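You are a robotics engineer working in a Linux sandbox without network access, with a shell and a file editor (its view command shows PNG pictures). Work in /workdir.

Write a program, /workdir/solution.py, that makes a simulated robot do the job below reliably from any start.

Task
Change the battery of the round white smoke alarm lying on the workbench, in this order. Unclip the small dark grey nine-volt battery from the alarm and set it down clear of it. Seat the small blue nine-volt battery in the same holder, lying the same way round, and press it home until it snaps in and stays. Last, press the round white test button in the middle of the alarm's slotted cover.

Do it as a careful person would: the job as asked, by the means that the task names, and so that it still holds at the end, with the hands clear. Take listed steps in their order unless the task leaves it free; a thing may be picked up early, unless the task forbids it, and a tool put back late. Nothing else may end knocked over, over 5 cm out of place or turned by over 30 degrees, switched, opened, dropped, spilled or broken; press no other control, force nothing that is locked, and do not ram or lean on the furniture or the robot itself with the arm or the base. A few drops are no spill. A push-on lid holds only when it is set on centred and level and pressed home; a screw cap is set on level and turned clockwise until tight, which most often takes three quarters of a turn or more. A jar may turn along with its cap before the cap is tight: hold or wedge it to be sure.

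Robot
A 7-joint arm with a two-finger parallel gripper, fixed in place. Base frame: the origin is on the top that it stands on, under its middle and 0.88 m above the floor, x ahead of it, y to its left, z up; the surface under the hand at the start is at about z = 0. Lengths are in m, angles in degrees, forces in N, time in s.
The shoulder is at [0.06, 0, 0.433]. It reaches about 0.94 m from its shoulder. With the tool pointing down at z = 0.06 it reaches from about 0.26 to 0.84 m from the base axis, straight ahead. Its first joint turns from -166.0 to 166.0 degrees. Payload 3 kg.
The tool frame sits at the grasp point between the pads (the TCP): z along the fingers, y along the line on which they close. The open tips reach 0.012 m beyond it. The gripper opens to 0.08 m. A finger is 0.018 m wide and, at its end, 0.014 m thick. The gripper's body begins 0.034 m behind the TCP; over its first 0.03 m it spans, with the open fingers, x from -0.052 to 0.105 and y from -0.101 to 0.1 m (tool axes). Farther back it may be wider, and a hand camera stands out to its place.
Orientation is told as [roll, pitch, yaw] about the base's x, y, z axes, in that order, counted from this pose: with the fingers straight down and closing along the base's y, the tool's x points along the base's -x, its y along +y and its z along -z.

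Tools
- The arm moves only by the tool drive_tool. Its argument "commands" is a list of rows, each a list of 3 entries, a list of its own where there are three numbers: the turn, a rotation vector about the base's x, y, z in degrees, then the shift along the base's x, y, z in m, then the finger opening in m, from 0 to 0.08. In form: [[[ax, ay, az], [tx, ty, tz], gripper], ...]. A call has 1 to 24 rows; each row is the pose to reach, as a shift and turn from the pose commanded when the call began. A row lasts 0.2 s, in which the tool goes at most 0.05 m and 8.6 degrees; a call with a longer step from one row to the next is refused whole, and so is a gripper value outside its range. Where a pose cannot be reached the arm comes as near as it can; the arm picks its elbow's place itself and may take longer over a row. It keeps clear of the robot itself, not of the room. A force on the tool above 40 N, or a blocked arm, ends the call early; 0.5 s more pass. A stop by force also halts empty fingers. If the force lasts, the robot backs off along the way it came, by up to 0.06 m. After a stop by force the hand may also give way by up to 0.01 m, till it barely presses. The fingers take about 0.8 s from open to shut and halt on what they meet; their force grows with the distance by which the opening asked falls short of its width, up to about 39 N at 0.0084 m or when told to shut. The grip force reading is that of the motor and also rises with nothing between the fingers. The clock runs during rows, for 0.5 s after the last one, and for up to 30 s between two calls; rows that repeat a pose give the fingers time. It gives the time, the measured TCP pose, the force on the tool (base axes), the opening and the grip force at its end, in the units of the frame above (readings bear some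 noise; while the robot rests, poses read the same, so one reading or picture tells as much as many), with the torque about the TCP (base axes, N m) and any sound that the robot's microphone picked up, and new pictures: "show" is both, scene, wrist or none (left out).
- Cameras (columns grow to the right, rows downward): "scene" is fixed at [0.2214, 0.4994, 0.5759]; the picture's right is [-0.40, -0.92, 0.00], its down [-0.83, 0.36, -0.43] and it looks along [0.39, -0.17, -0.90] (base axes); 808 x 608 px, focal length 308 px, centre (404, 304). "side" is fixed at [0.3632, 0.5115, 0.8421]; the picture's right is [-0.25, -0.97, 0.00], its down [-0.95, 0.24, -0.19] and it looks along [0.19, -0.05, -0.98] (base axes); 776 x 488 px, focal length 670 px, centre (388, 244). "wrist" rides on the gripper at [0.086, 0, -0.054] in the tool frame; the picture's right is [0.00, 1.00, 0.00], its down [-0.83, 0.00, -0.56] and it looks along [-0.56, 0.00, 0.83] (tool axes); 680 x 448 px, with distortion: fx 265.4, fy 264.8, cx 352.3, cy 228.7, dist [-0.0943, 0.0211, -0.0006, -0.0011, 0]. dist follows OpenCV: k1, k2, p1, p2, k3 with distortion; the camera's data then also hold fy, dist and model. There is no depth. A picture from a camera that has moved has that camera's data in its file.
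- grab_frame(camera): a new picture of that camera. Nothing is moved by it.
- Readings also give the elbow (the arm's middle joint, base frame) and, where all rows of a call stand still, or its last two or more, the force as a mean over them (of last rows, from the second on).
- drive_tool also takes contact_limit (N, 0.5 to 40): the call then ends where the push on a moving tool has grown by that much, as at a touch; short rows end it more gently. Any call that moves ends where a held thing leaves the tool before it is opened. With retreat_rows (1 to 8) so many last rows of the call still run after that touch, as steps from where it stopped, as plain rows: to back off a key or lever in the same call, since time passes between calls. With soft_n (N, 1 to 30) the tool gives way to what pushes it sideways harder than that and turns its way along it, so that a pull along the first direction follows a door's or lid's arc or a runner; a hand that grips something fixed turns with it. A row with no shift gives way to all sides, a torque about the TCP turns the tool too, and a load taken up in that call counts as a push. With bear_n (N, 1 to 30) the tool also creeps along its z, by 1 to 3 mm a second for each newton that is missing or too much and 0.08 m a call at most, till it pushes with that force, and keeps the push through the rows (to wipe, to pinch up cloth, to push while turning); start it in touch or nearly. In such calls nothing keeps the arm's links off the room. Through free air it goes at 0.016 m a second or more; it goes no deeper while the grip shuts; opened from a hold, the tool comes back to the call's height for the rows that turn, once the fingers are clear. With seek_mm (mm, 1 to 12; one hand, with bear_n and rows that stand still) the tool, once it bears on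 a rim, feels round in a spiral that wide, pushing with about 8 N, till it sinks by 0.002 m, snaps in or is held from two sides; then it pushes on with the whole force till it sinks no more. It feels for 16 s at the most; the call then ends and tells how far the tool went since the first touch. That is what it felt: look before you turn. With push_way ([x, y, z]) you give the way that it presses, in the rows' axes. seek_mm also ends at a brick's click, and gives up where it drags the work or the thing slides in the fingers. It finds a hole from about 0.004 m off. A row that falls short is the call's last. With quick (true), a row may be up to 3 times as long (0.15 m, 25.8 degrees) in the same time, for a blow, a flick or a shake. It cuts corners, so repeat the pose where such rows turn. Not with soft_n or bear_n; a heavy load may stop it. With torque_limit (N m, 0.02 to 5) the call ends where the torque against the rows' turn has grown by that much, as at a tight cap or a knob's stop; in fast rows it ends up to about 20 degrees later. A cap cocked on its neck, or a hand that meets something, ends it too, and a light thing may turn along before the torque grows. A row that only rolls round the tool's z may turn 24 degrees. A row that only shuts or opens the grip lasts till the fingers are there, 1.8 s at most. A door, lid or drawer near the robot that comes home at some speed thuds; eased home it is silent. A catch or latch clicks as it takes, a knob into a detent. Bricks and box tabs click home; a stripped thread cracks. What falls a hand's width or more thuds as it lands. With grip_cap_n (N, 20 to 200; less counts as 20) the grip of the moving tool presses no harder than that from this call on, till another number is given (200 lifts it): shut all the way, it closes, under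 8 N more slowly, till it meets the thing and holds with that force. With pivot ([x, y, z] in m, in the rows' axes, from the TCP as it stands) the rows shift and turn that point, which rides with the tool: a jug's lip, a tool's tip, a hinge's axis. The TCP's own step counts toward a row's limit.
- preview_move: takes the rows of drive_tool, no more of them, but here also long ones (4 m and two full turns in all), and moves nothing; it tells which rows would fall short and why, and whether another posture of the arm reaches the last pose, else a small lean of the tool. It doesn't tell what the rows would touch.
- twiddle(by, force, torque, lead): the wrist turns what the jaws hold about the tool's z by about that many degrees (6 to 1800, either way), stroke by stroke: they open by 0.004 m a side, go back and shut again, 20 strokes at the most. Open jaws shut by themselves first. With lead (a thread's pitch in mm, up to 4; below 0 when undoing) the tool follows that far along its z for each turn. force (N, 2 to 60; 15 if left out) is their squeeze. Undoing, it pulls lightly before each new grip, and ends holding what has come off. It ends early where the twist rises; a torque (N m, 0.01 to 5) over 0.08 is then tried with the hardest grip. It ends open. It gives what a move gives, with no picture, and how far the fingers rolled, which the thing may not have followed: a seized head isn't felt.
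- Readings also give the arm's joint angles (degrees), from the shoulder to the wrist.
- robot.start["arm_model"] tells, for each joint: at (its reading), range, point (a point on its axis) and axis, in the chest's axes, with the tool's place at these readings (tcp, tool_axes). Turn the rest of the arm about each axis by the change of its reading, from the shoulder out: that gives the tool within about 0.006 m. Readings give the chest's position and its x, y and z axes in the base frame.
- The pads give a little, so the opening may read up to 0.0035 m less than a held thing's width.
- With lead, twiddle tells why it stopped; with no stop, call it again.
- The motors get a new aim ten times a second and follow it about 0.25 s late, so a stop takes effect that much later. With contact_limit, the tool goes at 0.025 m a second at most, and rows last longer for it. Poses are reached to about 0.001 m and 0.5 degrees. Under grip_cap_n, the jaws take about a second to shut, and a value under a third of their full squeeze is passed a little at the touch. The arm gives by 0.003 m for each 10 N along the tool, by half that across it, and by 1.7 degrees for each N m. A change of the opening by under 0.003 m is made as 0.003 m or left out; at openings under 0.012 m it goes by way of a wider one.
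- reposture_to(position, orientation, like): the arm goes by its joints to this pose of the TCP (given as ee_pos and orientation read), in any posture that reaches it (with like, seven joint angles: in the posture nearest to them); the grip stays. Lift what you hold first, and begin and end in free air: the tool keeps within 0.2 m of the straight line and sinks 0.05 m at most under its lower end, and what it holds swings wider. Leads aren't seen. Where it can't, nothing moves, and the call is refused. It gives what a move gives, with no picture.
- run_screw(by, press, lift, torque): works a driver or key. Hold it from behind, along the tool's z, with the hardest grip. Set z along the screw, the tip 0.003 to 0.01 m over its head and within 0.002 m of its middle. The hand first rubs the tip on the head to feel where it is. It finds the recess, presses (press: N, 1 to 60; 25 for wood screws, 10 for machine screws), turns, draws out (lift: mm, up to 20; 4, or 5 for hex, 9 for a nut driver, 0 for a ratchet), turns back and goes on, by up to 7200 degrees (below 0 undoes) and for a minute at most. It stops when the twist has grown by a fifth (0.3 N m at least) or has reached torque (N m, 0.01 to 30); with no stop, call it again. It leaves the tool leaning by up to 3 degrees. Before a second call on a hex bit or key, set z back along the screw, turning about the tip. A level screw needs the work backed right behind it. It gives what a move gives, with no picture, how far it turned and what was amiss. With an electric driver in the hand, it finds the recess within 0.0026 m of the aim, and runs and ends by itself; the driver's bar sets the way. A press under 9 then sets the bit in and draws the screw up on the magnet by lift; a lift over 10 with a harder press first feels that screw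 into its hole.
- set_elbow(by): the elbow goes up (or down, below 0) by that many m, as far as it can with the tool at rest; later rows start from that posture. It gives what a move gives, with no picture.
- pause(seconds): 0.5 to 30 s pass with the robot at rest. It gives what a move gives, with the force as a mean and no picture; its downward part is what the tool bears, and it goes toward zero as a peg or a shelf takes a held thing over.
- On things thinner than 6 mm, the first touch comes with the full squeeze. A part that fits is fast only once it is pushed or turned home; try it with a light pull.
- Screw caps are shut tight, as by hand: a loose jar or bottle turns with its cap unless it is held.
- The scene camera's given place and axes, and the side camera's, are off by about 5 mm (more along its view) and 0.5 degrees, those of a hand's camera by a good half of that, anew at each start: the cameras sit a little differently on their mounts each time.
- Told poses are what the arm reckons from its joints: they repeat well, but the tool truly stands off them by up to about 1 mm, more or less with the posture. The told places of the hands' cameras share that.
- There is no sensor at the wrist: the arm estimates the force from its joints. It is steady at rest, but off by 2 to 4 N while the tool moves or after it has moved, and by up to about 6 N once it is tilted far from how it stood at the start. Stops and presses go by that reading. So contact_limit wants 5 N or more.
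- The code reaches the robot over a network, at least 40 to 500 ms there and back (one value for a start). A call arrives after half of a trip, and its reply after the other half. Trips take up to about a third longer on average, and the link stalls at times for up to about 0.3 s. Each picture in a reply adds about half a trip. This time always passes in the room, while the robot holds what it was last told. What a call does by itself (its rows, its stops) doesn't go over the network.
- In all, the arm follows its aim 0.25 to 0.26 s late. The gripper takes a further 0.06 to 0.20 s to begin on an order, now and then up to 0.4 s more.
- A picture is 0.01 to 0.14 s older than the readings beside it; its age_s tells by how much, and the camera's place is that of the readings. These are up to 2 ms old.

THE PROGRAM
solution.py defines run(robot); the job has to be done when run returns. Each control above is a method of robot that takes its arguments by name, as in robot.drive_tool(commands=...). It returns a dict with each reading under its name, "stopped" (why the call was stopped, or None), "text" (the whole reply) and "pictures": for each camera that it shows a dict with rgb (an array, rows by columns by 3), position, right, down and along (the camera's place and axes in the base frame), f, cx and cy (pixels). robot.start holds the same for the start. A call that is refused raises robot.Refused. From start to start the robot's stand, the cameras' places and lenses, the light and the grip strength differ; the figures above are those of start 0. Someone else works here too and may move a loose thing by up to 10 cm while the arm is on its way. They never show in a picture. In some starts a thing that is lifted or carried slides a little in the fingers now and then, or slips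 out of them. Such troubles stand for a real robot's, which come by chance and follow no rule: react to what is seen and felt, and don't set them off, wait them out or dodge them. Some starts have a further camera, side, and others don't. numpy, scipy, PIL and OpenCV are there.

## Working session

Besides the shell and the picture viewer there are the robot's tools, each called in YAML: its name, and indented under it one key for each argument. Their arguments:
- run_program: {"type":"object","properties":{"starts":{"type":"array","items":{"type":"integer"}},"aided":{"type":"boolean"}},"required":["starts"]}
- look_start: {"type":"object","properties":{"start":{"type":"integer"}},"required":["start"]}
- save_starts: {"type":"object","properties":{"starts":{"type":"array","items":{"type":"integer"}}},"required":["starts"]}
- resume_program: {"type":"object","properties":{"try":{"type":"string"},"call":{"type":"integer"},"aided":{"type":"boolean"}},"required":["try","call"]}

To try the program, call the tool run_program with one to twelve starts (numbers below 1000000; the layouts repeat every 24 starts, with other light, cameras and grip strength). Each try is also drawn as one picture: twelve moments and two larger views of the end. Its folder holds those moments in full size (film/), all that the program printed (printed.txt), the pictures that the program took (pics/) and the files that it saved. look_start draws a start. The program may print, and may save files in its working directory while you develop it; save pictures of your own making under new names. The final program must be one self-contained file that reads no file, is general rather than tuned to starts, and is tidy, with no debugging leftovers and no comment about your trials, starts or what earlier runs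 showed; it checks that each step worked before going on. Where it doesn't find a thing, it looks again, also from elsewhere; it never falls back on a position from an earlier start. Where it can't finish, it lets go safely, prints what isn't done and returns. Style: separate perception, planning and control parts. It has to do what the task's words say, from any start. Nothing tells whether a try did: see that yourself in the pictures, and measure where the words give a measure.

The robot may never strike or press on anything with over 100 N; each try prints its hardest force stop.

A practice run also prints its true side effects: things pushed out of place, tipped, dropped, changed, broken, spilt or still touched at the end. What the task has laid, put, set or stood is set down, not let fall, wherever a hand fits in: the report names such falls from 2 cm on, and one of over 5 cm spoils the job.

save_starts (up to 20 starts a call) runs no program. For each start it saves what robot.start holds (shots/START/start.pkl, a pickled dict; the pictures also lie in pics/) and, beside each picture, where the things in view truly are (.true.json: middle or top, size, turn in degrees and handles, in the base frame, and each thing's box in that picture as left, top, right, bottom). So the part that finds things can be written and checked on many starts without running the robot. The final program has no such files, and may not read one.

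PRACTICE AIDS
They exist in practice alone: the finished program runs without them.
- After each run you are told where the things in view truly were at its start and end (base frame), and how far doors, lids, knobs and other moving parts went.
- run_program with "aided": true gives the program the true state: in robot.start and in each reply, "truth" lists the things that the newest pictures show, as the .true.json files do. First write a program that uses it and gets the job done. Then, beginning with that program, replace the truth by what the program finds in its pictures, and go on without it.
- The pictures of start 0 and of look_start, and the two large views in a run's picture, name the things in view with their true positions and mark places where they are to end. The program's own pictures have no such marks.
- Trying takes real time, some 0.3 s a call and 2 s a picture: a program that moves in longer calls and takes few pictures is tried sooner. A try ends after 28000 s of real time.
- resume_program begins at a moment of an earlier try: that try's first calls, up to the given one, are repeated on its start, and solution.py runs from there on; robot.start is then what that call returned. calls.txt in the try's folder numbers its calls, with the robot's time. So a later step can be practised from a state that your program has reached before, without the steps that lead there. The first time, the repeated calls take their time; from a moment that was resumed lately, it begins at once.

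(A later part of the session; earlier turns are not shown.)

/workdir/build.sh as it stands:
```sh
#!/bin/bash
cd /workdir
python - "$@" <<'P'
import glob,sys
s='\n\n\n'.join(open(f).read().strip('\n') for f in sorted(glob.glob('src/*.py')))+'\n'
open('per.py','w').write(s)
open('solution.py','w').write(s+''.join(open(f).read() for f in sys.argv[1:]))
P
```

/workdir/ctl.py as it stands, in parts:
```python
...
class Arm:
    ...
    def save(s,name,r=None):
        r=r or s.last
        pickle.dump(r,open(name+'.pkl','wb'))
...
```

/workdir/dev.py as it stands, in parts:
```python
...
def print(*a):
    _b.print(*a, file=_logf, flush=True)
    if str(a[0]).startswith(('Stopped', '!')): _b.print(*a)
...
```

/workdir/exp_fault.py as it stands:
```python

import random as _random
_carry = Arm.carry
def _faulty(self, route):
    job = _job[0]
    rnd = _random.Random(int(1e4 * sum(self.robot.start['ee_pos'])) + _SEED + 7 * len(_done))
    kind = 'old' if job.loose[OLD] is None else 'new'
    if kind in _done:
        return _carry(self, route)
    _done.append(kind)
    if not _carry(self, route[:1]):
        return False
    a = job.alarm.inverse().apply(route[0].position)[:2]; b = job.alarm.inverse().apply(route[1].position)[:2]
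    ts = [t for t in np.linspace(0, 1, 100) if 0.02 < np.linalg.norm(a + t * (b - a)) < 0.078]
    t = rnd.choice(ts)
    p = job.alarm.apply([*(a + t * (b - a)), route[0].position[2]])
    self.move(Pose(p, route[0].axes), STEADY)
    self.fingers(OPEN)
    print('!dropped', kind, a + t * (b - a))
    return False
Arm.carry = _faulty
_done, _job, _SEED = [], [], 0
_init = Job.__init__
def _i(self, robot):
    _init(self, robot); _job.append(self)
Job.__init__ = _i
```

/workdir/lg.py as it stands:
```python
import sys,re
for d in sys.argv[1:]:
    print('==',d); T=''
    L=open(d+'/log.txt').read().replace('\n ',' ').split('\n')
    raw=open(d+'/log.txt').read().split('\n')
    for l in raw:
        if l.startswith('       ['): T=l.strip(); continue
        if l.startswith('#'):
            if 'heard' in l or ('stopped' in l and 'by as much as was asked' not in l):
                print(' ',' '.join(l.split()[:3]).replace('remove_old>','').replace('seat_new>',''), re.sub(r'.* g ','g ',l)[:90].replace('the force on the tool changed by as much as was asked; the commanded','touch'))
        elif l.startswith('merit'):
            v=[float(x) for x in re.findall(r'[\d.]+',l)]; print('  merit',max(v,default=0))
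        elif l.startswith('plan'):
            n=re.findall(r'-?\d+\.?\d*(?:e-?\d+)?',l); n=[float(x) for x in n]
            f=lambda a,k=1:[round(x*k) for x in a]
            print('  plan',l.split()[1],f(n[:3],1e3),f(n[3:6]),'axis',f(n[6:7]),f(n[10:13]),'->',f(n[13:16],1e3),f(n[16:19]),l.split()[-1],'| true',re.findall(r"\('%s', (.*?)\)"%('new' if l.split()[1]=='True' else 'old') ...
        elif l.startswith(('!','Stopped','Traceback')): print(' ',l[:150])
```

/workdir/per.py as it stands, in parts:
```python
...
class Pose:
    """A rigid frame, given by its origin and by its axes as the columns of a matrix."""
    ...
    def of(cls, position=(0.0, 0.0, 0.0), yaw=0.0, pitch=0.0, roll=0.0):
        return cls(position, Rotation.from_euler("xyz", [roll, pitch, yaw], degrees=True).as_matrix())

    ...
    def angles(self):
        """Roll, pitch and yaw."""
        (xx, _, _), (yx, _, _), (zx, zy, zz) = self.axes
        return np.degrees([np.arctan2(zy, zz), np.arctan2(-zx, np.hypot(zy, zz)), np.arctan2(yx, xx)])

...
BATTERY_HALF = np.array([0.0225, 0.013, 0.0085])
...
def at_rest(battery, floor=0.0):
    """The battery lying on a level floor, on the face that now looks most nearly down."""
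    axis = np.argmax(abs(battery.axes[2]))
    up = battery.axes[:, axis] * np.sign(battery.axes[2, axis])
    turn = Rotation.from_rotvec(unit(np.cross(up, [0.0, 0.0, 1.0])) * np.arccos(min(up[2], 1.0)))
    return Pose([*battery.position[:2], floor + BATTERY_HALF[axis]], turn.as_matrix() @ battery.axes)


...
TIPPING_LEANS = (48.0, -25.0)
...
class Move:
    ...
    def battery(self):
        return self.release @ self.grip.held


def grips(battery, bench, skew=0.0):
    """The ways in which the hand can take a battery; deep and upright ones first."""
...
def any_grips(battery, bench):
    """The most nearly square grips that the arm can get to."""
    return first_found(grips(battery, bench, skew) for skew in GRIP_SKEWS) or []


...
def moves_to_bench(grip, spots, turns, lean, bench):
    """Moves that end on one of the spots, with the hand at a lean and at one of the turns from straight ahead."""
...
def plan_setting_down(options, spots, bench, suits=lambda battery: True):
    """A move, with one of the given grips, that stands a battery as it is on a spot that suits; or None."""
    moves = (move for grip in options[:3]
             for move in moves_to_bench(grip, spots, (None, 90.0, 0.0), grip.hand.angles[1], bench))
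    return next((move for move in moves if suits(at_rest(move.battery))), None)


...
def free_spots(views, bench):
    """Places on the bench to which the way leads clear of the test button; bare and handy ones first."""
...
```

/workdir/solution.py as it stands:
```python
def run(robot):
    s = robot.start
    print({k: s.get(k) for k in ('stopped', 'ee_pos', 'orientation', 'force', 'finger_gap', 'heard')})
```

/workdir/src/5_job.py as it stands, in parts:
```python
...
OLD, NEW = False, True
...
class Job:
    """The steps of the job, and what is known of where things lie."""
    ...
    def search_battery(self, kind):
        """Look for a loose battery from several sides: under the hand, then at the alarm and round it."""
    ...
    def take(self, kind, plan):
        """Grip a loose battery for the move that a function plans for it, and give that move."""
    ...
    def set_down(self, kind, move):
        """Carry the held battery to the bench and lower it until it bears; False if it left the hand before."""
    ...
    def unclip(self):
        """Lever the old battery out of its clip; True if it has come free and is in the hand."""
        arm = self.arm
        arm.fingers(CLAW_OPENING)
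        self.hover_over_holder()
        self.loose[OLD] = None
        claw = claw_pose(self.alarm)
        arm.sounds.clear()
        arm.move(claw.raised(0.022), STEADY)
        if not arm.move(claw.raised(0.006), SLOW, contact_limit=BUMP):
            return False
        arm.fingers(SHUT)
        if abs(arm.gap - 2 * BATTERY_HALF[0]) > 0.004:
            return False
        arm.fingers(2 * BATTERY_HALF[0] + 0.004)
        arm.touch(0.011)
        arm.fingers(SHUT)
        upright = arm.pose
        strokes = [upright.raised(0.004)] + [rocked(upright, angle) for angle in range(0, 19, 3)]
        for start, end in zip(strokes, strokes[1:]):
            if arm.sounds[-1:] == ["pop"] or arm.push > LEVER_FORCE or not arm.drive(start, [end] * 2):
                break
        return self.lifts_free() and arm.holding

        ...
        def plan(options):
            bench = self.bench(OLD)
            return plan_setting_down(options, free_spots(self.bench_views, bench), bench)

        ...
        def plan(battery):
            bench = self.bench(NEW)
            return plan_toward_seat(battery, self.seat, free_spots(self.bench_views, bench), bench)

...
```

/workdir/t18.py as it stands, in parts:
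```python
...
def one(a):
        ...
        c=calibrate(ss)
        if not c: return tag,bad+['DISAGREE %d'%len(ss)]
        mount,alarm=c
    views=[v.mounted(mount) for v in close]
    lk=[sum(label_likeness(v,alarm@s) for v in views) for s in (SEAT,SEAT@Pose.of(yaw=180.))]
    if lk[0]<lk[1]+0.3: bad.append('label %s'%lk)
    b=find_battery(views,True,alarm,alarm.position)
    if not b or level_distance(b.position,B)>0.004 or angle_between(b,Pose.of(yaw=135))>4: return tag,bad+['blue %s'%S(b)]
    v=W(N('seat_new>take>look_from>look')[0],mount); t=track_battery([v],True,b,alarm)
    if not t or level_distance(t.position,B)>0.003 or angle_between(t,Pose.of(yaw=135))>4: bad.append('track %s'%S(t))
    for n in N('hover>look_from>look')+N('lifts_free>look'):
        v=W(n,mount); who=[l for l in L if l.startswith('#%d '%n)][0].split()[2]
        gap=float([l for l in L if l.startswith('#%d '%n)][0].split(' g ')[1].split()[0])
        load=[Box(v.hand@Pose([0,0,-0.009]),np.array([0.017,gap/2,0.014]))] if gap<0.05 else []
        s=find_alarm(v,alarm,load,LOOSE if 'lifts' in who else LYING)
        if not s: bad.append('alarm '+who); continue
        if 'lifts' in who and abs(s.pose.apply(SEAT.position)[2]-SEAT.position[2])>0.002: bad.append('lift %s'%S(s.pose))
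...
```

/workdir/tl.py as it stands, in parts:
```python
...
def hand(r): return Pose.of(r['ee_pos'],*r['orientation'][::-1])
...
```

resume_program:
  try: "022_start1212"
  call: 32

```text
start 1212: the program ran to its end; ended at 55 s after 0 calls; force stops 1, the hardest at 40 N; side effects: old battery is still touched; picture: runs/026_start1212/film.png
truly, at the start (base frame, m): smoke alarm middle [0.467, 0.509, 0.017], turned -135.0 degrees; smoke alarm test key middle [0.448, 0.527, 0.036], slid to -0.0 (shut 0.0, open 0.002); old nine volt battery middle [0.485, 0.491, 0.031], turned -135.0 degrees; hanging cleat middle [0.382, 0.141, 0.019], turned -132.0 degrees; cup hinge middle [0.558, 0.113, 0.01], turned -105.0 degrees; battery pack middle [0.717, 0.307, 0.031], turned -135.0 degrees; cordless drill chuck middle [0.449, -0.05, 0.19], turned to 0.0 degrees (shut 0.0, open 360.0); cordless drill direction switch middle [0.515, -0.074, 0.226], slid to -0.0 (shut 0.0, open 0.013); new nine volt battery middle [0.524, 0.622, 0.009], turned 135.0 degrees; cordless drill trigger middle [0.489, -0.069, 0.145], slid to -0.0 (shut 0.0, open 0.008)
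truly, at the end (base frame, m): smoke alarm middle [0.466, 0.509, 0.017], turned -136.0 degrees; smoke alarm test key middle [0.448, 0.528, 0.036], slid to -0.0 (shut 0.0, open 0.002); old nine volt battery middle [0.358, 0.405, 0.009], turned -137.0 degrees; hanging cleat middle [0.382, 0.141, 0.019], turned -132.0 degrees; new nine volt battery middle [0.524, 0.622, 0.009], turned 135.0 degrees; cup hinge middle [0.558, 0.113, 0.01], turned -105.0 degrees; battery pack middle [0.717, 0.307, 0.031], turned -135.0 degrees; outlet tester middle [0.764, 0.58, 0.011], turned -135.0 degrees
truly, parts that move: smoke alarm test key slides from 0 (shut) to 2 (open) mm: -0 at the start, -0 to -0 on the way, -0 at the end; cordless drill chuck turns from 0 (shut) to 360 (open) degrees: 0 at the start, 0 to 0 on the way, 0 at the end; cordless drill direction switch slides from 0 (shut) to 13 (open) mm: -0 at the start, -0 to -0 on the way, -0 at the end; cordless drill trigger slides from 0 (shut) to 8 (open) mm: -0 at the start, -0 to -0 on the way, -0 at the end
{'stopped': 'stopped in row 13: the force on the tool passed its limit at 40 N (the readings are from after the stop); the commanded pose is now the measured one', 'ee_pos': [0.3578, 0.4043, 0.0121], 'orientation': [0.1, -0.2, -45.3], 'force': [0.0, 1.9, -0.6], 'finger_gap': 0.0443, 'heard': None}
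```

```bash
cd /workdir && sed -i 's/^FAST, STEADY, SLOW, CREEP = .*/FAST, STEADY, SLOW, CREEP = 0.04, 0.02, 0.006, 0.001/' src/4_control.py && ./build.sh dev.py && grep -h "touch" runs/023_*/log.txt | sed 's/remove_old>//; s/seat_new>//' | cut -c1-190 | head -8
```

```text
#23 38.9 unclip>touch>move [0.485, 0.4909, 0.0347] [-0.3, 0.3, -44.9] F [-0.3, -0.3, 1.1] g 0.0491 stopped in row 6: the force on the tool changed by as much as was asked; the commanded pos 
#54 93.3 set_down>touch>move [0.3581, 0.405, 0.0213] [0.0, 9.9, 67.7] F [0.0, -0.5, 1.1] g 0.0255 stopped in row 13: the force on the tool changed by as much as was asked; the commanded po 
#85 151.9 lay_in_holder>touch>move [0.4853, 0.4902, 0.0422] [0.0, 10.9, -45.3] F [0.3, -1.2, 1.5] g 0.0442 stopped in row 5: the force on the tool changed by as much as was asked; the comman
#24 44.7 unclip>touch>move [0.4848, 0.4909, 0.0341] [0.0, -0.3, -45.5] F [2.2, 1.2, 1.8] g 0.049 stopped in row 6: the force on the tool changed by as much as was asked; the commanded pos 
#33 60.3 set_down>touch>move [0.3581, 0.4075, 0.0178] [-0.1, 0.2, -46.1] F [2.3, 0.8, 4.4] g 0.0441 stopped in row 10: the force on the tool changed by as much as was asked; the commanded po
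#55 108.3 lay_in_holder>touch>move [0.4845, 0.4909, 0.0418] [0.0, 8.8, -45.5] F [3.0, 0.3, 2.7] g 0.0441 stopped in row 4: the force on the tool changed by as much as was asked; the commande
#23 41.1 unclip>touch>move [0.4844, 0.4918, 0.0337] [0.0, 0.1, -45.0] F [-0.6, 1.2, 0.7] g 0.049 stopped in row 6: the force on the tool changed by as much as was asked; the commanded pos 
#32 55.9 set_down>touch>move [0.3584, 0.4033, 0.0119] [-0.2, 0.0, -44.9] F [-0.7, 2.5, 0.6] g 0.0443 stopped in row 14: the force on the tool changed by as much as was asked; the commanded p
```

run_program:
  starts: [1212,303,606,707]
  aided: true

```text
start 1212: the program ran to its end; ended at 154 s after 90 calls; force stops 0; side effects: none; picture: runs/027_start1212/film.png
truly, at the start (base frame, m): smoke alarm middle [0.467, 0.509, 0.017], turned -135.0 degrees; smoke alarm test key middle [0.448, 0.527, 0.036], slid to -0.0 (shut 0.0, open 0.002); old nine volt battery middle [0.485, 0.491, 0.031], turned -135.0 degrees; hanging cleat middle [0.382, 0.141, 0.019], turned -132.0 degrees; cup hinge middle [0.558, 0.113, 0.01], turned -105.0 degrees; battery pack middle [0.717, 0.307, 0.031], turned -135.0 degrees; cordless drill chuck middle [0.449, -0.05, 0.19], turned to 0.0 degrees (shut 0.0, open 360.0); cordless drill direction switch middle [0.515, -0.074, 0.226], slid to -0.0 (shut 0.0, open 0.013); new nine volt battery middle [0.524, 0.622, 0.009], turned 135.0 degrees; cordless drill trigger middle [0.489, -0.069, 0.145], slid to -0.0 (shut 0.0, open 0.008)
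truly, at the end (base frame, m): smoke alarm middle [0.464, 0.507, 0.017], turned -135.0 degrees; smoke alarm test key middle [0.446, 0.526, 0.036], slid to -0.0 (shut 0.0, open 0.002); new nine volt battery middle [0.483, 0.489, 0.031], turned -135.0 degrees; old nine volt battery middle [0.36, 0.402, 0.009], turned -136.0 degrees; battery pack middle [0.717, 0.307, 0.031], turned -135.0 degrees; outlet tester middle [0.764, 0.58, 0.011], turned -135.0 degrees; safety goggles middle [0.679, 0.75, 0.037], turned -115.0 degrees; hanging cleat middle [0.382, 0.141, 0.019], turned -132.0 degrees; cup hinge middle [0.558, 0.113, 0.01], turned -105.0 degrees
truly, parts that move: smoke alarm test key slides from 0 (shut) to 2 (open) mm: -0 at the start, -0 to 2 on the way, -0 at the end; cordless drill chuck turns from 0 (shut) to 360 (open) degrees: 0 at the start, 0 to 0 on the way, 0 at the end; cordless drill direction switch slides from 0 (shut) to 13 (open) mm: -0 at the start, -0 to -0 on the way, -0 at the end; cordless drill trigger slides from 0 (shut) to 8 (open) mm: -0 at the start, -0 to -0 on the way, -0 at the end

start 303: the program ran to its end; ended at 225 s after 115 calls; force stops 0; side effects: none; picture: runs/027_start303/film.png
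truly, at the start (base frame, m): smoke alarm middle [0.502, 0.544, 0.017], turned -135.0 degrees; smoke alarm test key middle [0.484, 0.563, 0.036], slid to -0.0 (shut 0.0, open 0.002); cordless drill chuck middle [0.484, -0.015, 0.19], turned to 0.0 degrees (shut 0.0, open 360.0); cordless drill direction switch middle [0.55, -0.039, 0.226], slid to -0.0 (shut 0.0, open 0.013); cordless drill trigger middle [0.524, -0.033, 0.145], slid to -0.0 (shut 0.0, open 0.008); cordless drill middle [0.564, -0.052, 0.141], turned 155.0 degrees; hanging cleat middle [0.417, 0.177, 0.019], turned -132.0 degrees; cup hinge middle [0.593, 0.148, 0.01], turned -105.0 degrees; battery pack middle [0.553, -0.047, 0.031], turned 155.0 degrees; cup hinge middle [0.759, 0.011, 0.01], turned -35.0 degrees; battery pack middle [0.752, 0.342, 0.031], turned -135.0 degrees
truly, at the end (base frame, m): smoke alarm middle [0.5, 0.544, 0.017], turned -136.0 degrees; smoke alarm test key middle [0.482, 0.563, 0.036], slid to -0.0 (shut 0.0, open 0.002); new nine volt battery middle [0.518, 0.526, 0.031], turned -136.0 degrees; old nine volt battery middle [0.396, 0.439, 0.009], turned -136.0 degrees; battery pack middle [0.752, 0.342, 0.031], turned -135.0 degrees; outlet tester middle [0.799, 0.615, 0.011], turned -135.0 degrees; safety goggles middle [0.714, 0.785, 0.037], turned -115.0 degrees; hanging cleat middle [0.417, 0.177, 0.019], turned -132.0 degrees; cup hinge middle [0.593, 0.148, 0.01], turned -105.0 degrees
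truly, parts that move: smoke alarm test key slides from 0 (shut) to 2 (open) mm: -0 at the start, -0 to 2 on the way, -0 at the end; cordless drill chuck turns from 0 (shut) to 360 (open) degrees: 0 at the start, 0 to 0 on the way, 0 at the end; cordless drill direction switch slides from 0 (shut) to 13 (open) mm: -0 at the start, -0 to -0 on the way, -0 at the end; cordless drill trigger slides from 0 (shut) to 8 (open) mm: -0 at the start, -0 to -0 on the way, -0 at the end

start 606: the program ran to its end; ended at 145 s after 91 calls; force stops 0; side effects: none; picture: runs/027_start606/film.png
truly, at the start (base frame, m): smoke alarm middle [0.537, 0.509, 0.017], turned -135.0 degrees; smoke alarm test key middle [0.519, 0.527, 0.036], slid to -0.0 (shut 0.0, open 0.002); hanging cleat middle [0.453, 0.141, 0.019], turned -132.0 degrees; old nine volt battery middle [0.556, 0.491, 0.031], turned -135.0 degrees
truly, at the end (base frame, m): smoke alarm middle [0.534, 0.506, 0.017], turned -135.0 degrees; smoke alarm test key middle [0.516, 0.525, 0.036], slid to -0.0 (shut 0.0, open 0.002); new nine volt battery middle [0.552, 0.488, 0.031], turned -136.0 degrees; old nine volt battery middle [0.429, 0.404, 0.009], turned -136.0 degrees; battery pack middle [0.788, 0.307, 0.031], turned -135.0 degrees; outlet tester middle [0.834, 0.58, 0.011], turned -135.0 degrees; safety goggles middle [0.75, 0.75, 0.037], turned -115.0 degrees; hanging cleat middle [0.453, 0.141, 0.019], turned -132.0 degrees; cup hinge middle [0.629, 0.113, 0.01], turned -105.0 degrees
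truly, parts that move: smoke alarm test key slides from 0 (shut) to 2 (open) mm: -0 at the start, -0 to 2 on the way, -0 at the end

start 707: the program ran to its end; ended at 141 s after 95 calls; force stops 0; side effects: none; picture: runs/027_start707/film.png
truly, at the start (base frame, m): smoke alarm middle [0.502, 0.544, 0.017], turned -135.0 degrees; smoke alarm test key middle [0.484, 0.563, 0.036], slid to -0.0 (shut 0.0, open 0.002)
truly, at the end (base frame, m): smoke alarm middle [0.499, 0.543, 0.017], turned -135.0 degrees; smoke alarm test key middle [0.481, 0.561, 0.036], slid to -0.0 (shut 0.0, open 0.002); new nine volt battery middle [0.518, 0.525, 0.031], turned -135.0 degrees; old nine volt battery middle [0.392, 0.441, 0.009], turned -135.0 degrees; battery pack middle [0.752, 0.342, 0.031], turned -135.0 degrees; outlet tester middle [0.799, 0.615, 0.011], turned -135.0 degrees; safety goggles middle [0.714, 0.785, 0.037], turned -115.0 degrees; hanging cleat middle [0.417, 0.177, 0.019], turned -132.0 degrees; cup hinge middle [0.593, 0.148, 0.01], turned -105.0 degrees
truly, parts that move: smoke alarm test key slides from 0 (shut) to 2 (open) mm: -0 at the start, -0 to 2 on the way, -0 at the end
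```

```bash
cd /workdir && for d in runs/027_*; do echo $d; grep -h "touch" $d/log.txt | sed 's/remove_old>//; s/seat_new>//; s/: the force.*//' | cut -c1-150; done; python lg.py runs/027_start303 runs/027_start707; python - <<'E'
from PIL import Image
import glob
ims=[Image.open(f).crop((656,600,1264,1000)).resize((456,300)) for f in sorted(glob.glob('/workdir/runs/022_*/film.png'))]
W=Image.new('RGB',(456*4,900))
for i,im in enumerate(ims): W.paste(im,(456*(i%4),300*(i//4)))
W.save('/workdir/ends022.png')
E
```

```text
runs/027_start1212
#23 41.7 unclip>touch>move [0.4842, 0.4915, 0.0339] [0.0, 0.0, -44.8] F [-0.4, 1.3, 0.3] g 0.0493 stopped in row 11
#32 57.7 set_down>touch>move [0.3587, 0.4028, 0.0141] [0.3, 0.0, -45.2] F [0.3, 2.0, 0.4] g 0.0443  
#33 59.2 set_down>touch>move [0.3588, 0.4028, 0.0121] [0.3, 0.0, -45.2] F [-0.1, 3.0, 0.6] g 0.0443 stopped in row 4
#55 105.1 lay_in_holder>touch>move [0.4847, 0.49, 0.0397] [0.1, 8.2, -44.7] F [-0.8, 2.6, -0.4] g 0.0443 stopped in row 10
runs/027_start303
#24 50.9 unclip>touch>move [0.5204, 0.5273, 0.0344] [-0.1, 0.3, -44.6] F [-0.1, -0.3, 2.8] g 0.049 stopped in row 10
#33 69.6 set_down>touch>move [0.3955, 0.4392, 0.0136] [-0.2, 0.1, -45.4] F [0.7, 1.4, 1.9] g 0.0443  
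#34 71.6 set_down>touch>move [0.3956, 0.4392, 0.0124] [-0.1, 0.1, -45.4] F [0.5, 1.1, 2.0] g 0.0443 stopped in row 5
#79 165.4 lay_in_holder>touch>move [0.5224, 0.524, 0.0427] [0.2, 26.5, -45.2] F [1.2, 1.4, 3.1] g 0.0443 stopped in row 8
runs/027_start606
#24 40.1 unclip>touch>move [0.5548, 0.4918, 0.0345] [0.0, 0.0, -45.1] F [0.9, -1.7, 2.0] g 0.0492 stopped in row 9
#33 55.5 set_down>touch>move [0.4282, 0.4048, 0.014] [0.3, -0.3, -45.6] F [2.1, 0.3, 0.0] g 0.0444  
#34 57.1 set_down>touch>move [0.4276, 0.4045, 0.0126] [0.0, -0.2, -45.6] F [2.4, -0.1, 1.1] g 0.0444 stopped in row 5
#56 100.5 lay_in_holder>touch>move [0.5568, 0.4878, 0.0408] [0.0, 17.6, -45.6] F [-0.2, 0.7, 4.7] g 0.0444 stopped in row 8
runs/027_start707
#24 40.2 unclip>touch>move [0.5196, 0.5262, 0.0325] [0.0, 0.0, -45.6] F [-1.0, -0.2, 0.2] g 0.0491 stopped in row 11
#33 54.4 set_down>touch>move [0.392, 0.4409, 0.015] [0.1, 0.1, -45.6] F [0.5, -0.6, -1.2] g 0.0444  
#34 56.4 set_down>touch>move [0.3917, 0.4402, 0.0111] [0.0, 0.1, -45.6] F [-0.4, -1.2, -0.2] g 0.0444 stopped in row 7
#56 97.5 lay_in_holder>touch>move [0.5212, 0.523, 0.0411] [0.8, 22.5, -44.5] F [-1.5, -1.3, 2.2] g 0.0443 stopped in row 9
== runs/027_start303
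  #27 55.9 unclip g 0.0443  {'heard': 'pop'}
  #47 102.6 lay_in_holder>aim_at_seat>carry>move g 0.0 stopped in row 3: the held thing left the tool; the commanded pose is now the measur
  #94 188.4 press g 0.0  {'heard': 'snap'}
  #106 209.4 test_alarm>press g 0.0  {'heard': 'click'}
  #109 214.4 test_alarm>press>move g 0.0  {'heard': 'click'}
== runs/027_start707
  #27 43.8 unclip g 0.0444  {'heard': 'pop'}
  #72 114.3 press g 0.0  {'heard': 'snap'}
  #86 130.7 test_alarm>press g 0.0  {'heard': 'click'}
```

View /workdir/ends022.png

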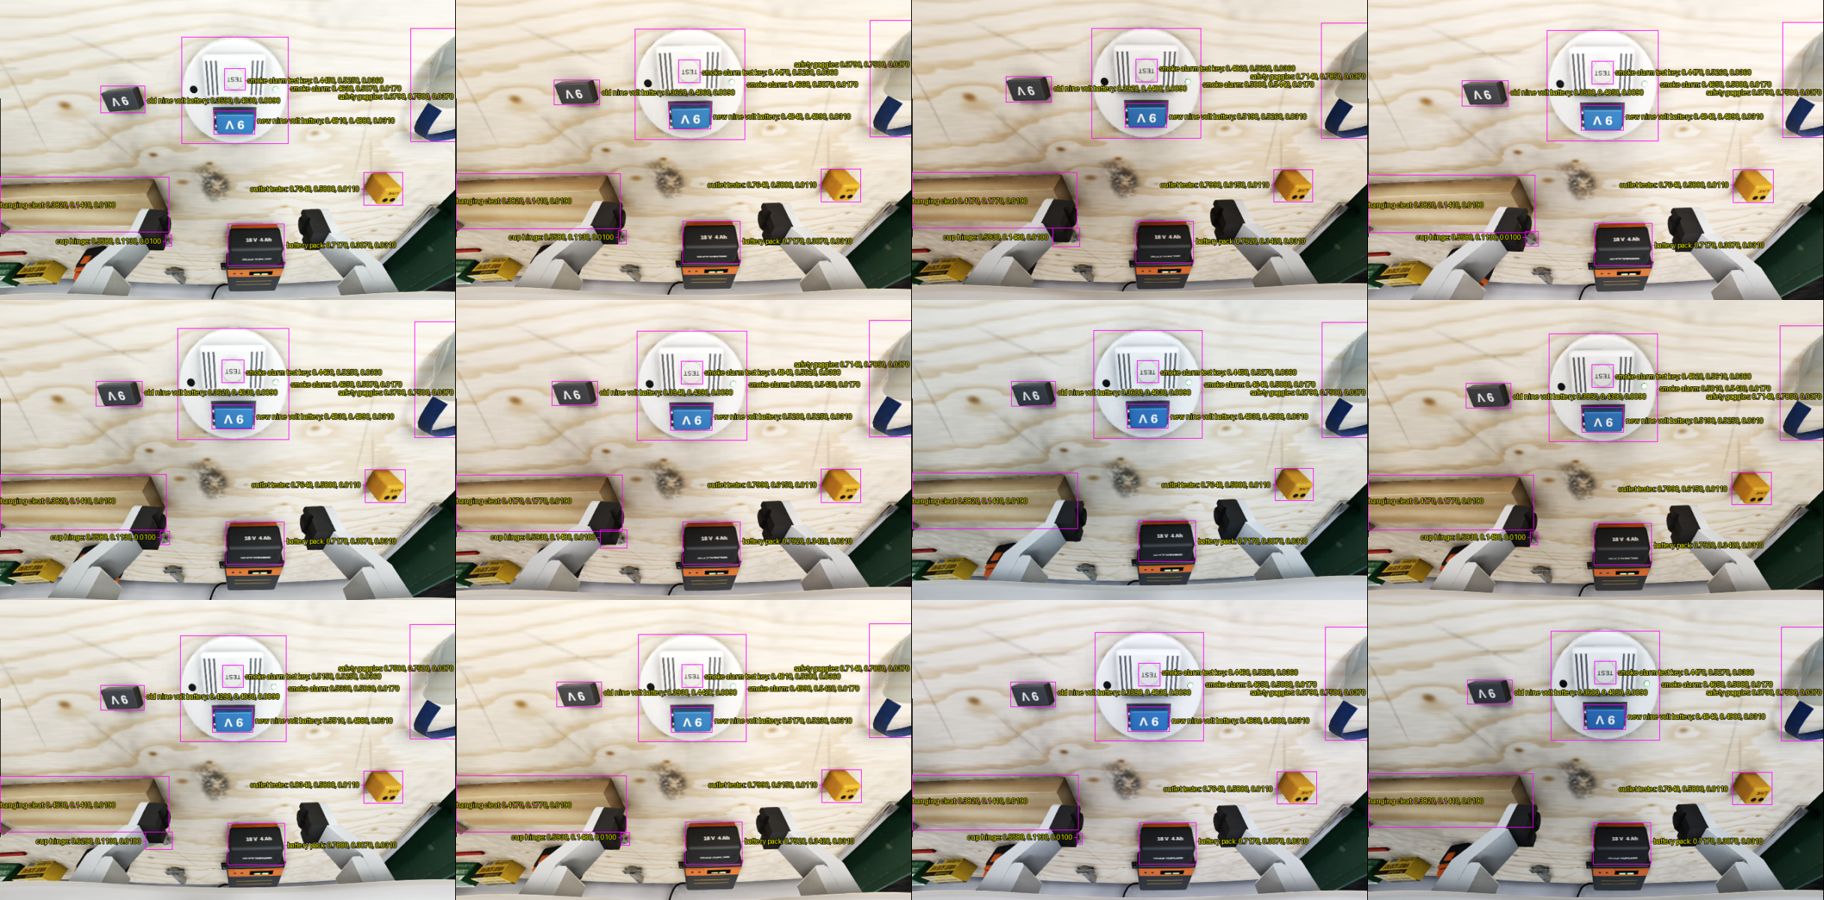

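```bash
cd /workdir && sed -i 's/arm.touch(0.011)/arm.touch(0.013)/' src/5_job.py && cat > exp_flip.py <<'E'

import random as _random
_seat_new = Job.seat_new
def _untip(self, battery, rnd):
    bench = self.bench(NEW); spots = free_spots(self.bench_views, bench)
    upward = np.argmax(abs(battery.axes[2]))
    for grip, lean in itertools.product(grips(battery, bench), TIPPING_LEANS):
        balance = np.degrees(np.arctan2(BATTERY_HALF[3 - upward - grip.axis], BATTERY_HALF[upward]))
        tipped = at_rest(Pose.of(pitch=lean) @ grip.held)
        if abs(lean - grip.hand.angles[1]) > balance + 12.0 and tipped.axes[2, 2] < battery.axes[2, 2] - 0.5:
            move = next(moves_to_bench(grip, spots, (90.0, 60.0, 120.0), lean, bench), None)
            if move: return move
    def ok(p): return _untip2(self, p, bench, spots)
    return plan_setting_down(any_grips(battery, bench), spots, bench, ok)
def _untip2(self, battery, bench, spots):
    upward = np.argmax(abs(battery.axes[2]))
    for grip, lean in itertools.product(grips(battery, bench), TIPPING_LEANS):
        balance = np.degrees(np.arctan2(BATTERY_HALF[3 - upward - grip.axis], BATTERY_HALF[upward]))
        tipped = at_rest(Pose.of(pitch=lean) @ grip.held)
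        if abs(lean - grip.hand.angles[1]) > balance + 12.0 and tipped.axes[2, 2] < battery.axes[2, 2] - 0.5:
            if next(moves_to_bench(grip, spots, (90.0, 60.0, 120.0), lean, bench), None): return True
def _flipped(self):
    rnd = _random.Random(int(1e4 * sum(self.arm.robot.start['ee_pos'])))
    for i in range(6):
        b = self.loose[NEW] or self.search_battery(NEW)
        print('!setup', np.round(b.position, 3), np.round(b.angles))
        if b.axes[2, 2] < -0.9: break
        self.set_down(NEW, self.take(NEW, lambda b: _untip(self, b, rnd)))
    self.loose[NEW] = None
    _seat_new(self)
Job.seat_new = _flipped
_take = Job.take
def _t(self, kind, plan):
    def p(battery):
        move = plan(battery)
        print("plan", kind, battery.position, battery.angles, move and (move.grip.axis, move.grip.hand.position, move.grip.hand.angles, move.release.position, move.release.angles, move.onto_seat))
        return move
    return _take(self, kind, p)
Job.take = _t
E
./build.sh dev.py exp_flip.py
```

```text
(no output)
```

run_program:
  starts: [0,1,5]
  aided: true

```text
start 0: the program ran to its end; ended at 358 s after 196 calls; force stops 0; side effects: none; picture: runs/028_start0/film.png
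truly, at the start (base frame, m): smoke alarm middle [0.537, 0.509, 0.017], turned -135.0 degrees; smoke alarm test key middle [0.519, 0.528, 0.036], slid to -0.0 (shut 0.0, open 0.002); old nine volt battery middle [0.556, 0.491, 0.031], turned -135.0 degrees; hanging cleat middle [0.453, 0.141, 0.019], turned -132.0 degrees; new nine volt battery middle [0.594, 0.622, 0.009], turned 135.0 degrees; cup hinge middle [0.629, 0.113, 0.01], turned -105.0 degrees
truly, at the end (base frame, m): smoke alarm middle [0.534, 0.507, 0.017], turned -135.0 degrees; smoke alarm test key middle [0.516, 0.525, 0.036], slid to -0.0 (shut 0.0, open 0.002); new nine volt battery middle [0.553, 0.489, 0.031], turned -135.0 degrees; old nine volt battery middle [0.43, 0.404, 0.009], turned -136.0 degrees; battery pack middle [0.788, 0.307, 0.031], turned -135.0 degrees; outlet tester middle [0.834, 0.58, 0.011], turned -135.0 degrees; safety goggles middle [0.749, 0.75, 0.037], turned -115.0 degrees; hanging cleat middle [0.453, 0.141, 0.019], turned -132.0 degrees; cup hinge middle [0.629, 0.113, 0.01], turned -105.0 degrees
truly, parts that move: smoke alarm test key slides from 0 (shut) to 2 (open) mm: -0 at the start, -0 to 2 on the way, -0 at the end
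!setup [0.595 0.621 0.008] [  0.   0. 134.]
!setup [0.344 0.319 0.009] [-0. -0. 48.]
!setup [0.338 0.324 0.013] [-90.  -0.  49.]
!setup [0.348 0.314 0.009] [-180.    0. -132.]

start 1: the program ran to its end; ended at 309 s after 186 calls; force stops 0; side effects: none; picture: runs/028_start1/film.png
truly, at the start (base frame, m): smoke alarm middle [0.502, 0.544, 0.017], turned -135.0 degrees; smoke alarm test key middle [0.484, 0.563, 0.036], slid to -0.0 (shut 0.0, open 0.002); hanging cleat middle [0.417, 0.177, 0.019], turned -132.0 degrees; old nine volt battery middle [0.521, 0.526, 0.031], turned -135.0 degrees; cup hinge middle [0.593, 0.148, 0.01], turned -105.0 degrees; cordless drill chuck middle [0.484, -0.015, 0.19], turned to 0.0 degrees (shut 0.0, open 360.0); new nine volt battery middle [0.559, 0.657, 0.009], turned 135.0 degrees; cordless drill trigger middle [0.524, -0.033, 0.145], slid to -0.0 (shut 0.0, open 0.008); battery pack middle [0.752, 0.342, 0.031], turned -135.0 degrees
truly, at the end (base frame, m): smoke alarm middle [0.5, 0.544, 0.017], turned -135.0 degrees; smoke alarm test key middle [0.482, 0.562, 0.036], slid to -0.0 (shut 0.0, open 0.002); new nine volt battery middle [0.519, 0.526, 0.031], turned -135.0 degrees; old nine volt battery middle [0.393, 0.439, 0.009], turned -136.0 degrees; battery pack middle [0.752, 0.342, 0.031], turned -135.0 degrees; outlet tester middle [0.799, 0.615, 0.011], turned -135.0 degrees; safety goggles middle [0.714, 0.785, 0.037], turned -115.0 degrees; hanging cleat middle [0.417, 0.177, 0.019], turned -132.0 degrees; cup hinge middle [0.593, 0.148, 0.01], turned -105.0 degrees
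truly, parts that move: smoke alarm test key slides from 0 (shut) to 2 (open) mm: -0 at the start, -0 to 2 on the way, -0 at the end; cordless drill chuck turns from 0 (shut) to 360 (open) degrees: 0 at the start, 0 to 0 on the way, 0 at the end; cordless drill trigger slides from 0 (shut) to 8 (open) mm: -0 at the start, -0 to -0 on the way, -0 at the end
!setup [0.56  0.657 0.008] [  0.   0. 135.]
!setup [0.309 0.354 0.008] [ 0.  0. 55.]
!setup [0.303 0.358 0.013] [-90.   0.  55.]
!setup [0.317 0.35  0.009] [-180.    0. -125.]

start 5: the program ran to its end; ended at 502 s after 248 calls; force stops 0; side effects: none; picture: runs/028_start5/film.png
truly, at the start (base frame, m): smoke alarm middle [0.467, 0.509, 0.017], turned -135.0 degrees; smoke alarm test key middle [0.448, 0.527, 0.036], slid to -0.0 (shut 0.0, open 0.002)
truly, at the end (base frame, m): smoke alarm middle [0.465, 0.507, 0.017], turned -136.0 degrees; smoke alarm test key middle [0.447, 0.525, 0.036], slid to -0.0 (shut 0.0, open 0.002); new nine volt battery middle [0.484, 0.489, 0.031], turned -135.0 degrees; old nine volt battery middle [0.36, 0.404, 0.009], turned -136.0 degrees; battery pack middle [0.717, 0.307, 0.031], turned -135.0 degrees; outlet tester middle [0.764, 0.58, 0.011], turned -135.0 degrees; safety goggles middle [0.679, 0.75, 0.037], turned -115.0 degrees; hanging cleat middle [0.382, 0.141, 0.019], turned -132.0 degrees; cup hinge middle [0.558, 0.113, 0.01], turned -105.0 degrees
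truly, parts that move: smoke alarm test key slides from 0 (shut) to 2 (open) mm: -0 at the start, -0 to 2 on the way, -0 at the end
!setup [0.524 0.622 0.008] [  0.   0. 135.]
!setup [0.612 0.468 0.008] [ 0.  0. 40.]
!setup [0.606 0.471 0.013] [-90.  -0.  70.]
!setup [0.611 0.469 0.013] [-90.   0.  40.]
!setup [0.619 0.461 0.009] [-180.    0. -140.]
```

```bash
cd /workdir && sed -i 's/_done, _job, _SEED = \[\], \[\], 0/_done, _job, _SEED = [], [], 5/' exp_fault.py && sed -n '/^_take = Job.take/,$p' exp_flip.py | sed '1i\\' > exp_plan.py && ./build.sh dev.py exp_fault.py exp_plan.py
```

```text
(no output)
```

run_program:
  starts: [0,1,4,6,7,14,16,21]
  aided: true

```text
start 0: the program ran to its end; ended at 231 s after 132 calls; force stops 0; side effects: none; picture: runs/029_start0/film.png
truly, at the start (base frame, m): smoke alarm middle [0.537, 0.509, 0.017], turned -135.0 degrees; smoke alarm test key middle [0.519, 0.528, 0.036], slid to -0.0 (shut 0.0, open 0.002); old nine volt battery middle [0.556, 0.491, 0.031], turned -135.0 degrees; hanging cleat middle [0.453, 0.141, 0.019], turned -132.0 degrees; new nine volt battery middle [0.594, 0.622, 0.009], turned 135.0 degrees; cup hinge middle [0.629, 0.113, 0.01], turned -105.0 degrees
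truly, at the end (base frame, m): smoke alarm middle [0.532, 0.507, 0.017], turned -136.0 degrees; smoke alarm test key middle [0.514, 0.525, 0.036], slid to -0.0 (shut 0.0, open 0.002); new nine volt battery middle [0.551, 0.488, 0.031], turned -136.0 degrees; old nine volt battery middle [0.429, 0.404, 0.009], turned 32.0 degrees; battery pack middle [0.788, 0.307, 0.031], turned -135.0 degrees; outlet tester middle [0.834, 0.58, 0.011], turned -135.0 degrees; safety goggles middle [0.749, 0.75, 0.037], turned -115.0 degrees; hanging cleat middle [0.453, 0.141, 0.019], turned -132.0 degrees; cup hinge middle [0.629, 0.113, 0.01], turned -105.0 degrees
truly, parts that move: smoke alarm test key slides from 0 (shut) to 2 (open) mm: -0 at the start, -0 to 2 on the way, -0 at the end
!dropped old [0.0735 0.013 ]
!dropped new [-0.0723 -0.0148]

start 1: the program ran to its end; ended at 257 s after 149 calls; force stops 0; side effects: none; picture: runs/029_start1/film.png
truly, at the start (base frame, m): smoke alarm middle [0.502, 0.544, 0.017], turned -135.0 degrees; smoke alarm test key middle [0.484, 0.563, 0.036], slid to -0.0 (shut 0.0, open 0.002); hanging cleat middle [0.417, 0.177, 0.019], turned -132.0 degrees; old nine volt battery middle [0.521, 0.526, 0.031], turned -135.0 degrees; cup hinge middle [0.593, 0.148, 0.01], turned -105.0 degrees; cordless drill chuck middle [0.484, -0.015, 0.19], turned to 0.0 degrees (shut 0.0, open 360.0); new nine volt battery middle [0.559, 0.657, 0.009], turned 135.0 degrees; cordless drill trigger middle [0.524, -0.033, 0.145], slid to -0.0 (shut 0.0, open 0.008); battery pack middle [0.752, 0.342, 0.031], turned -135.0 degrees
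truly, at the end (base frame, m): smoke alarm middle [0.497, 0.541, 0.017], turned -135.0 degrees; smoke alarm test key middle [0.479, 0.56, 0.036], slid to -0.0 (shut 0.0, open 0.002); new nine volt battery middle [0.516, 0.523, 0.031], turned -135.0 degrees; old nine volt battery middle [0.394, 0.438, 0.009], turned -142.0 degrees; battery pack middle [0.752, 0.342, 0.031], turned -135.0 degrees; outlet tester middle [0.799, 0.615, 0.011], turned -135.0 degrees; safety goggles middle [0.714, 0.785, 0.037], turned -115.0 degrees; hanging cleat middle [0.417, 0.177, 0.019], turned -132.0 degrees; cup hinge middle [0.593, 0.148, 0.01], turned -105.0 degrees
truly, parts that move: smoke alarm test key slides from 0 (shut) to 2 (open) mm: -0 at the start, -0 to 2 on the way, -0 at the end; cordless drill chuck turns from 0 (shut) to 360 (open) degrees: 0 at the start, 0 to 0 on the way, 0 at the end; cordless drill trigger slides from 0 (shut) to 8 (open) mm: -0 at the start, -0 to -0 on the way, -0 at the end
!dropped old [0.0298 0.0209]
!dropped new [-0.0024  0.0284]

start 4: the program ran to its end; ended at 279 s after 148 calls; force stops 0; side effects: none; picture: runs/029_start4/film.png
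truly, at the start (base frame, m): smoke alarm middle [0.502, 0.544, 0.017], turned -135.0 degrees; smoke alarm test key middle [0.484, 0.563, 0.036], slid to -0.0 (shut 0.0, open 0.002); hanging cleat middle [0.417, 0.177, 0.019], turned -132.0 degrees
truly, at the end (base frame, m): smoke alarm middle [0.499, 0.542, 0.017], turned -135.0 degrees; smoke alarm test key middle [0.481, 0.56, 0.036], slid to -0.0 (shut 0.0, open 0.002); new nine volt battery middle [0.518, 0.524, 0.031], turned -135.0 degrees; old nine volt battery middle [0.395, 0.437, 0.009], turned -135.0 degrees; battery pack middle [0.752, 0.342, 0.031], turned -135.0 degrees; outlet tester middle [0.799, 0.615, 0.011], turned -135.0 degrees; safety goggles middle [0.714, 0.785, 0.037], turned -115.0 degrees; hanging cleat middle [0.417, 0.177, 0.019], turned -132.0 degrees; cup hinge middle [0.593, 0.148, 0.01], turned -105.0 degrees
truly, parts that move: smoke alarm test key slides from 0 (shut) to 2 (open) mm: -0 at the start, -0 to 2 on the way, -0 at the end; cordless drill chuck turns from 0 (shut) to 360 (open) degrees: 0 at the start, 0 to 0 on the way, 0 at the end; cordless drill trigger slides from 0 (shut) to 8 (open) mm: -0 at the start, -0 to -0 on the way, -0 at the end
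!dropped old [0.0225 0.0217]
!dropped new [-0.0012  0.0292]

start 6: the program ran to its end; ended at 325 s after 204 calls; force stops 0; side effects: none; picture: runs/029_start6/film.png
truly, at the start (base frame, m): smoke alarm middle [0.537, 0.509, 0.017], turned -135.0 degrees; smoke alarm test key middle [0.519, 0.528, 0.036], slid to -0.0 (shut 0.0, open 0.002); old nine volt battery middle [0.556, 0.491, 0.031], turned -135.0 degrees; hanging cleat middle [0.453, 0.141, 0.019], turned -132.0 degrees
truly, at the end (base frame, m): smoke alarm middle [0.534, 0.509, 0.017], turned -136.0 degrees; smoke alarm test key middle [0.516, 0.528, 0.036], slid to -0.0 (shut 0.0, open 0.002); new nine volt battery middle [0.553, 0.491, 0.031], turned -135.0 degrees; old nine volt battery middle [0.439, 0.414, 0.009], turned -131.0 degrees; battery pack middle [0.788, 0.307, 0.031], turned -135.0 degrees; outlet tester middle [0.834, 0.58, 0.011], turned -135.0 degrees; safety goggles middle [0.749, 0.75, 0.037], turned -115.0 degrees; hanging cleat middle [0.453, 0.141, 0.019], turned -132.0 degrees; cup hinge middle [0.629, 0.113, 0.01], turned -105.0 degrees
truly, parts that move: smoke alarm test key slides from 0 (shut) to 2 (open) mm: -0 at the start, -0 to 2 on the way, -0 at the end
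!dropped old [0.0576 0.0153]
!dropped new [-0.0539 -0.0032]

start 7: the program ran to its end; ended at 207 s after 130 calls; force stops 0; side effects: none; picture: runs/029_start7/film.png
truly, at the start (base frame, m): smoke alarm middle [0.502, 0.544, 0.017], turned -135.0 degrees; smoke alarm test key middle [0.484, 0.563, 0.036], slid to -0.0 (shut 0.0, open 0.002)
truly, at the end (base frame, m): smoke alarm middle [0.501, 0.542, 0.017], turned -135.0 degrees; smoke alarm test key middle [0.483, 0.561, 0.036], slid to -0.0 (shut 0.0, open 0.002); new nine volt battery middle [0.52, 0.524, 0.031], turned -135.0 degrees; old nine volt battery middle [0.396, 0.439, 0.009], turned -136.0 degrees; battery pack middle [0.752, 0.342, 0.031], turned -135.0 degrees; outlet tester middle [0.799, 0.615, 0.011], turned -135.0 degrees; safety goggles middle [0.714, 0.785, 0.037], turned -115.0 degrees; hanging cleat middle [0.417, 0.177, 0.019], turned -132.0 degrees; cup hinge middle [0.593, 0.148, 0.01], turned -105.0 degrees
truly, parts that move: smoke alarm test key slides from 0 (shut) to 2 (open) mm: -0 at the start, -0 to 2 on the way, -0 at the end
!dropped old [0.0456 0.0184]
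!dropped new [-0.0538 -0.0025]

start 14: the program ran to its end; ended at 209 s after 129 calls; force stops 0; side effects: none; picture: runs/029_start14/film.png
truly, at the start (base frame, m): smoke alarm middle [0.467, 0.509, 0.017], turned -135.0 degrees; smoke alarm test key middle [0.448, 0.527, 0.036], slid to -0.0 (shut 0.0, open 0.002); old nine volt battery middle [0.485, 0.491, 0.031], turned -135.0 degrees; hanging cleat middle [0.382, 0.141, 0.019], turned -132.0 degrees
truly, at the end (base frame, m): smoke alarm middle [0.465, 0.508, 0.017], turned -135.0 degrees; smoke alarm test key middle [0.446, 0.527, 0.036], slid to -0.0 (shut 0.0, open 0.002); new nine volt battery middle [0.483, 0.49, 0.031], turned -134.0 degrees; old nine volt battery middle [0.362, 0.402, 0.009], turned -134.0 degrees; battery pack middle [0.717, 0.307, 0.031], turned -135.0 degrees; outlet tester middle [0.764, 0.58, 0.011], turned -135.0 degrees; safety goggles middle [0.679, 0.75, 0.037], turned -115.0 degrees; hanging cleat middle [0.382, 0.141, 0.019], turned -132.0 degrees; cup hinge middle [0.558, 0.113, 0.01], turned -105.0 degrees
truly, parts that move: smoke alarm test key slides from 0 (shut) to 2 (open) mm: -0 at the start, -0 to 2 on the way, -0 at the end
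!dropped old [0.0272 0.0206]
!dropped new [-0.0384  0.0061]

start 16: the program ran to its end; ended at 290 s after 166 calls; force stops 0; side effects: none; picture: runs/029_start16/film.png
truly, at the start (base frame, m): smoke alarm middle [0.467, 0.509, 0.017], turned -135.0 degrees; smoke alarm test key middle [0.448, 0.527, 0.036], slid to -0.0 (shut 0.0, open 0.002); old nine volt battery middle [0.485, 0.491, 0.031], turned -135.0 degrees; hanging cleat middle [0.382, 0.141, 0.019], turned -132.0 degrees
truly, at the end (base frame, m): smoke alarm middle [0.465, 0.505, 0.017], turned -136.0 degrees; smoke alarm test key middle [0.447, 0.524, 0.036], slid to -0.0 (shut 0.0, open 0.002); new nine volt battery middle [0.484, 0.487, 0.031], turned -136.0 degrees; old nine volt battery middle [0.359, 0.403, 0.009], turned -132.0 degrees; battery pack middle [0.717, 0.307, 0.031], turned -135.0 degrees; outlet tester middle [0.764, 0.58, 0.011], turned -135.0 degrees; safety goggles middle [0.679, 0.75, 0.037], turned -115.0 degrees; hanging cleat middle [0.382, 0.141, 0.019], turned -132.0 degrees; cup hinge middle [0.558, 0.113, 0.01], turned -105.0 degrees
truly, parts that move: smoke alarm test key slides from 0 (shut) to 2 (open) mm: -0 at the start, -0 to 2 on the way, -0 at the end
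!dropped old [0.0145 0.0224]
!dropped new [-0.0705 -0.0136]

start 21: the program ran to its end; ended at 233 s after 131 calls; force stops 0; side effects: none; picture: runs/029_start21/film.png
truly, at the start (base frame, m): smoke alarm middle [0.467, 0.509, 0.017], turned -135.0 degrees; smoke alarm test key middle [0.448, 0.527, 0.036], slid to -0.0 (shut 0.0, open 0.002); old nine volt battery middle [0.485, 0.491, 0.031], turned -135.0 degrees; hanging cleat middle [0.382, 0.141, 0.019], turned -132.0 degrees
truly, at the end (base frame, m): 
truly, parts that move: smoke alarm test key slides from 0 (shut) to 2 (open) mm: -0 at the start, -0 to -0 on the way, -0 at the end
!dropped old [0.0733 0.0126]
!dropped new [-0.0485 -0.0003]
```

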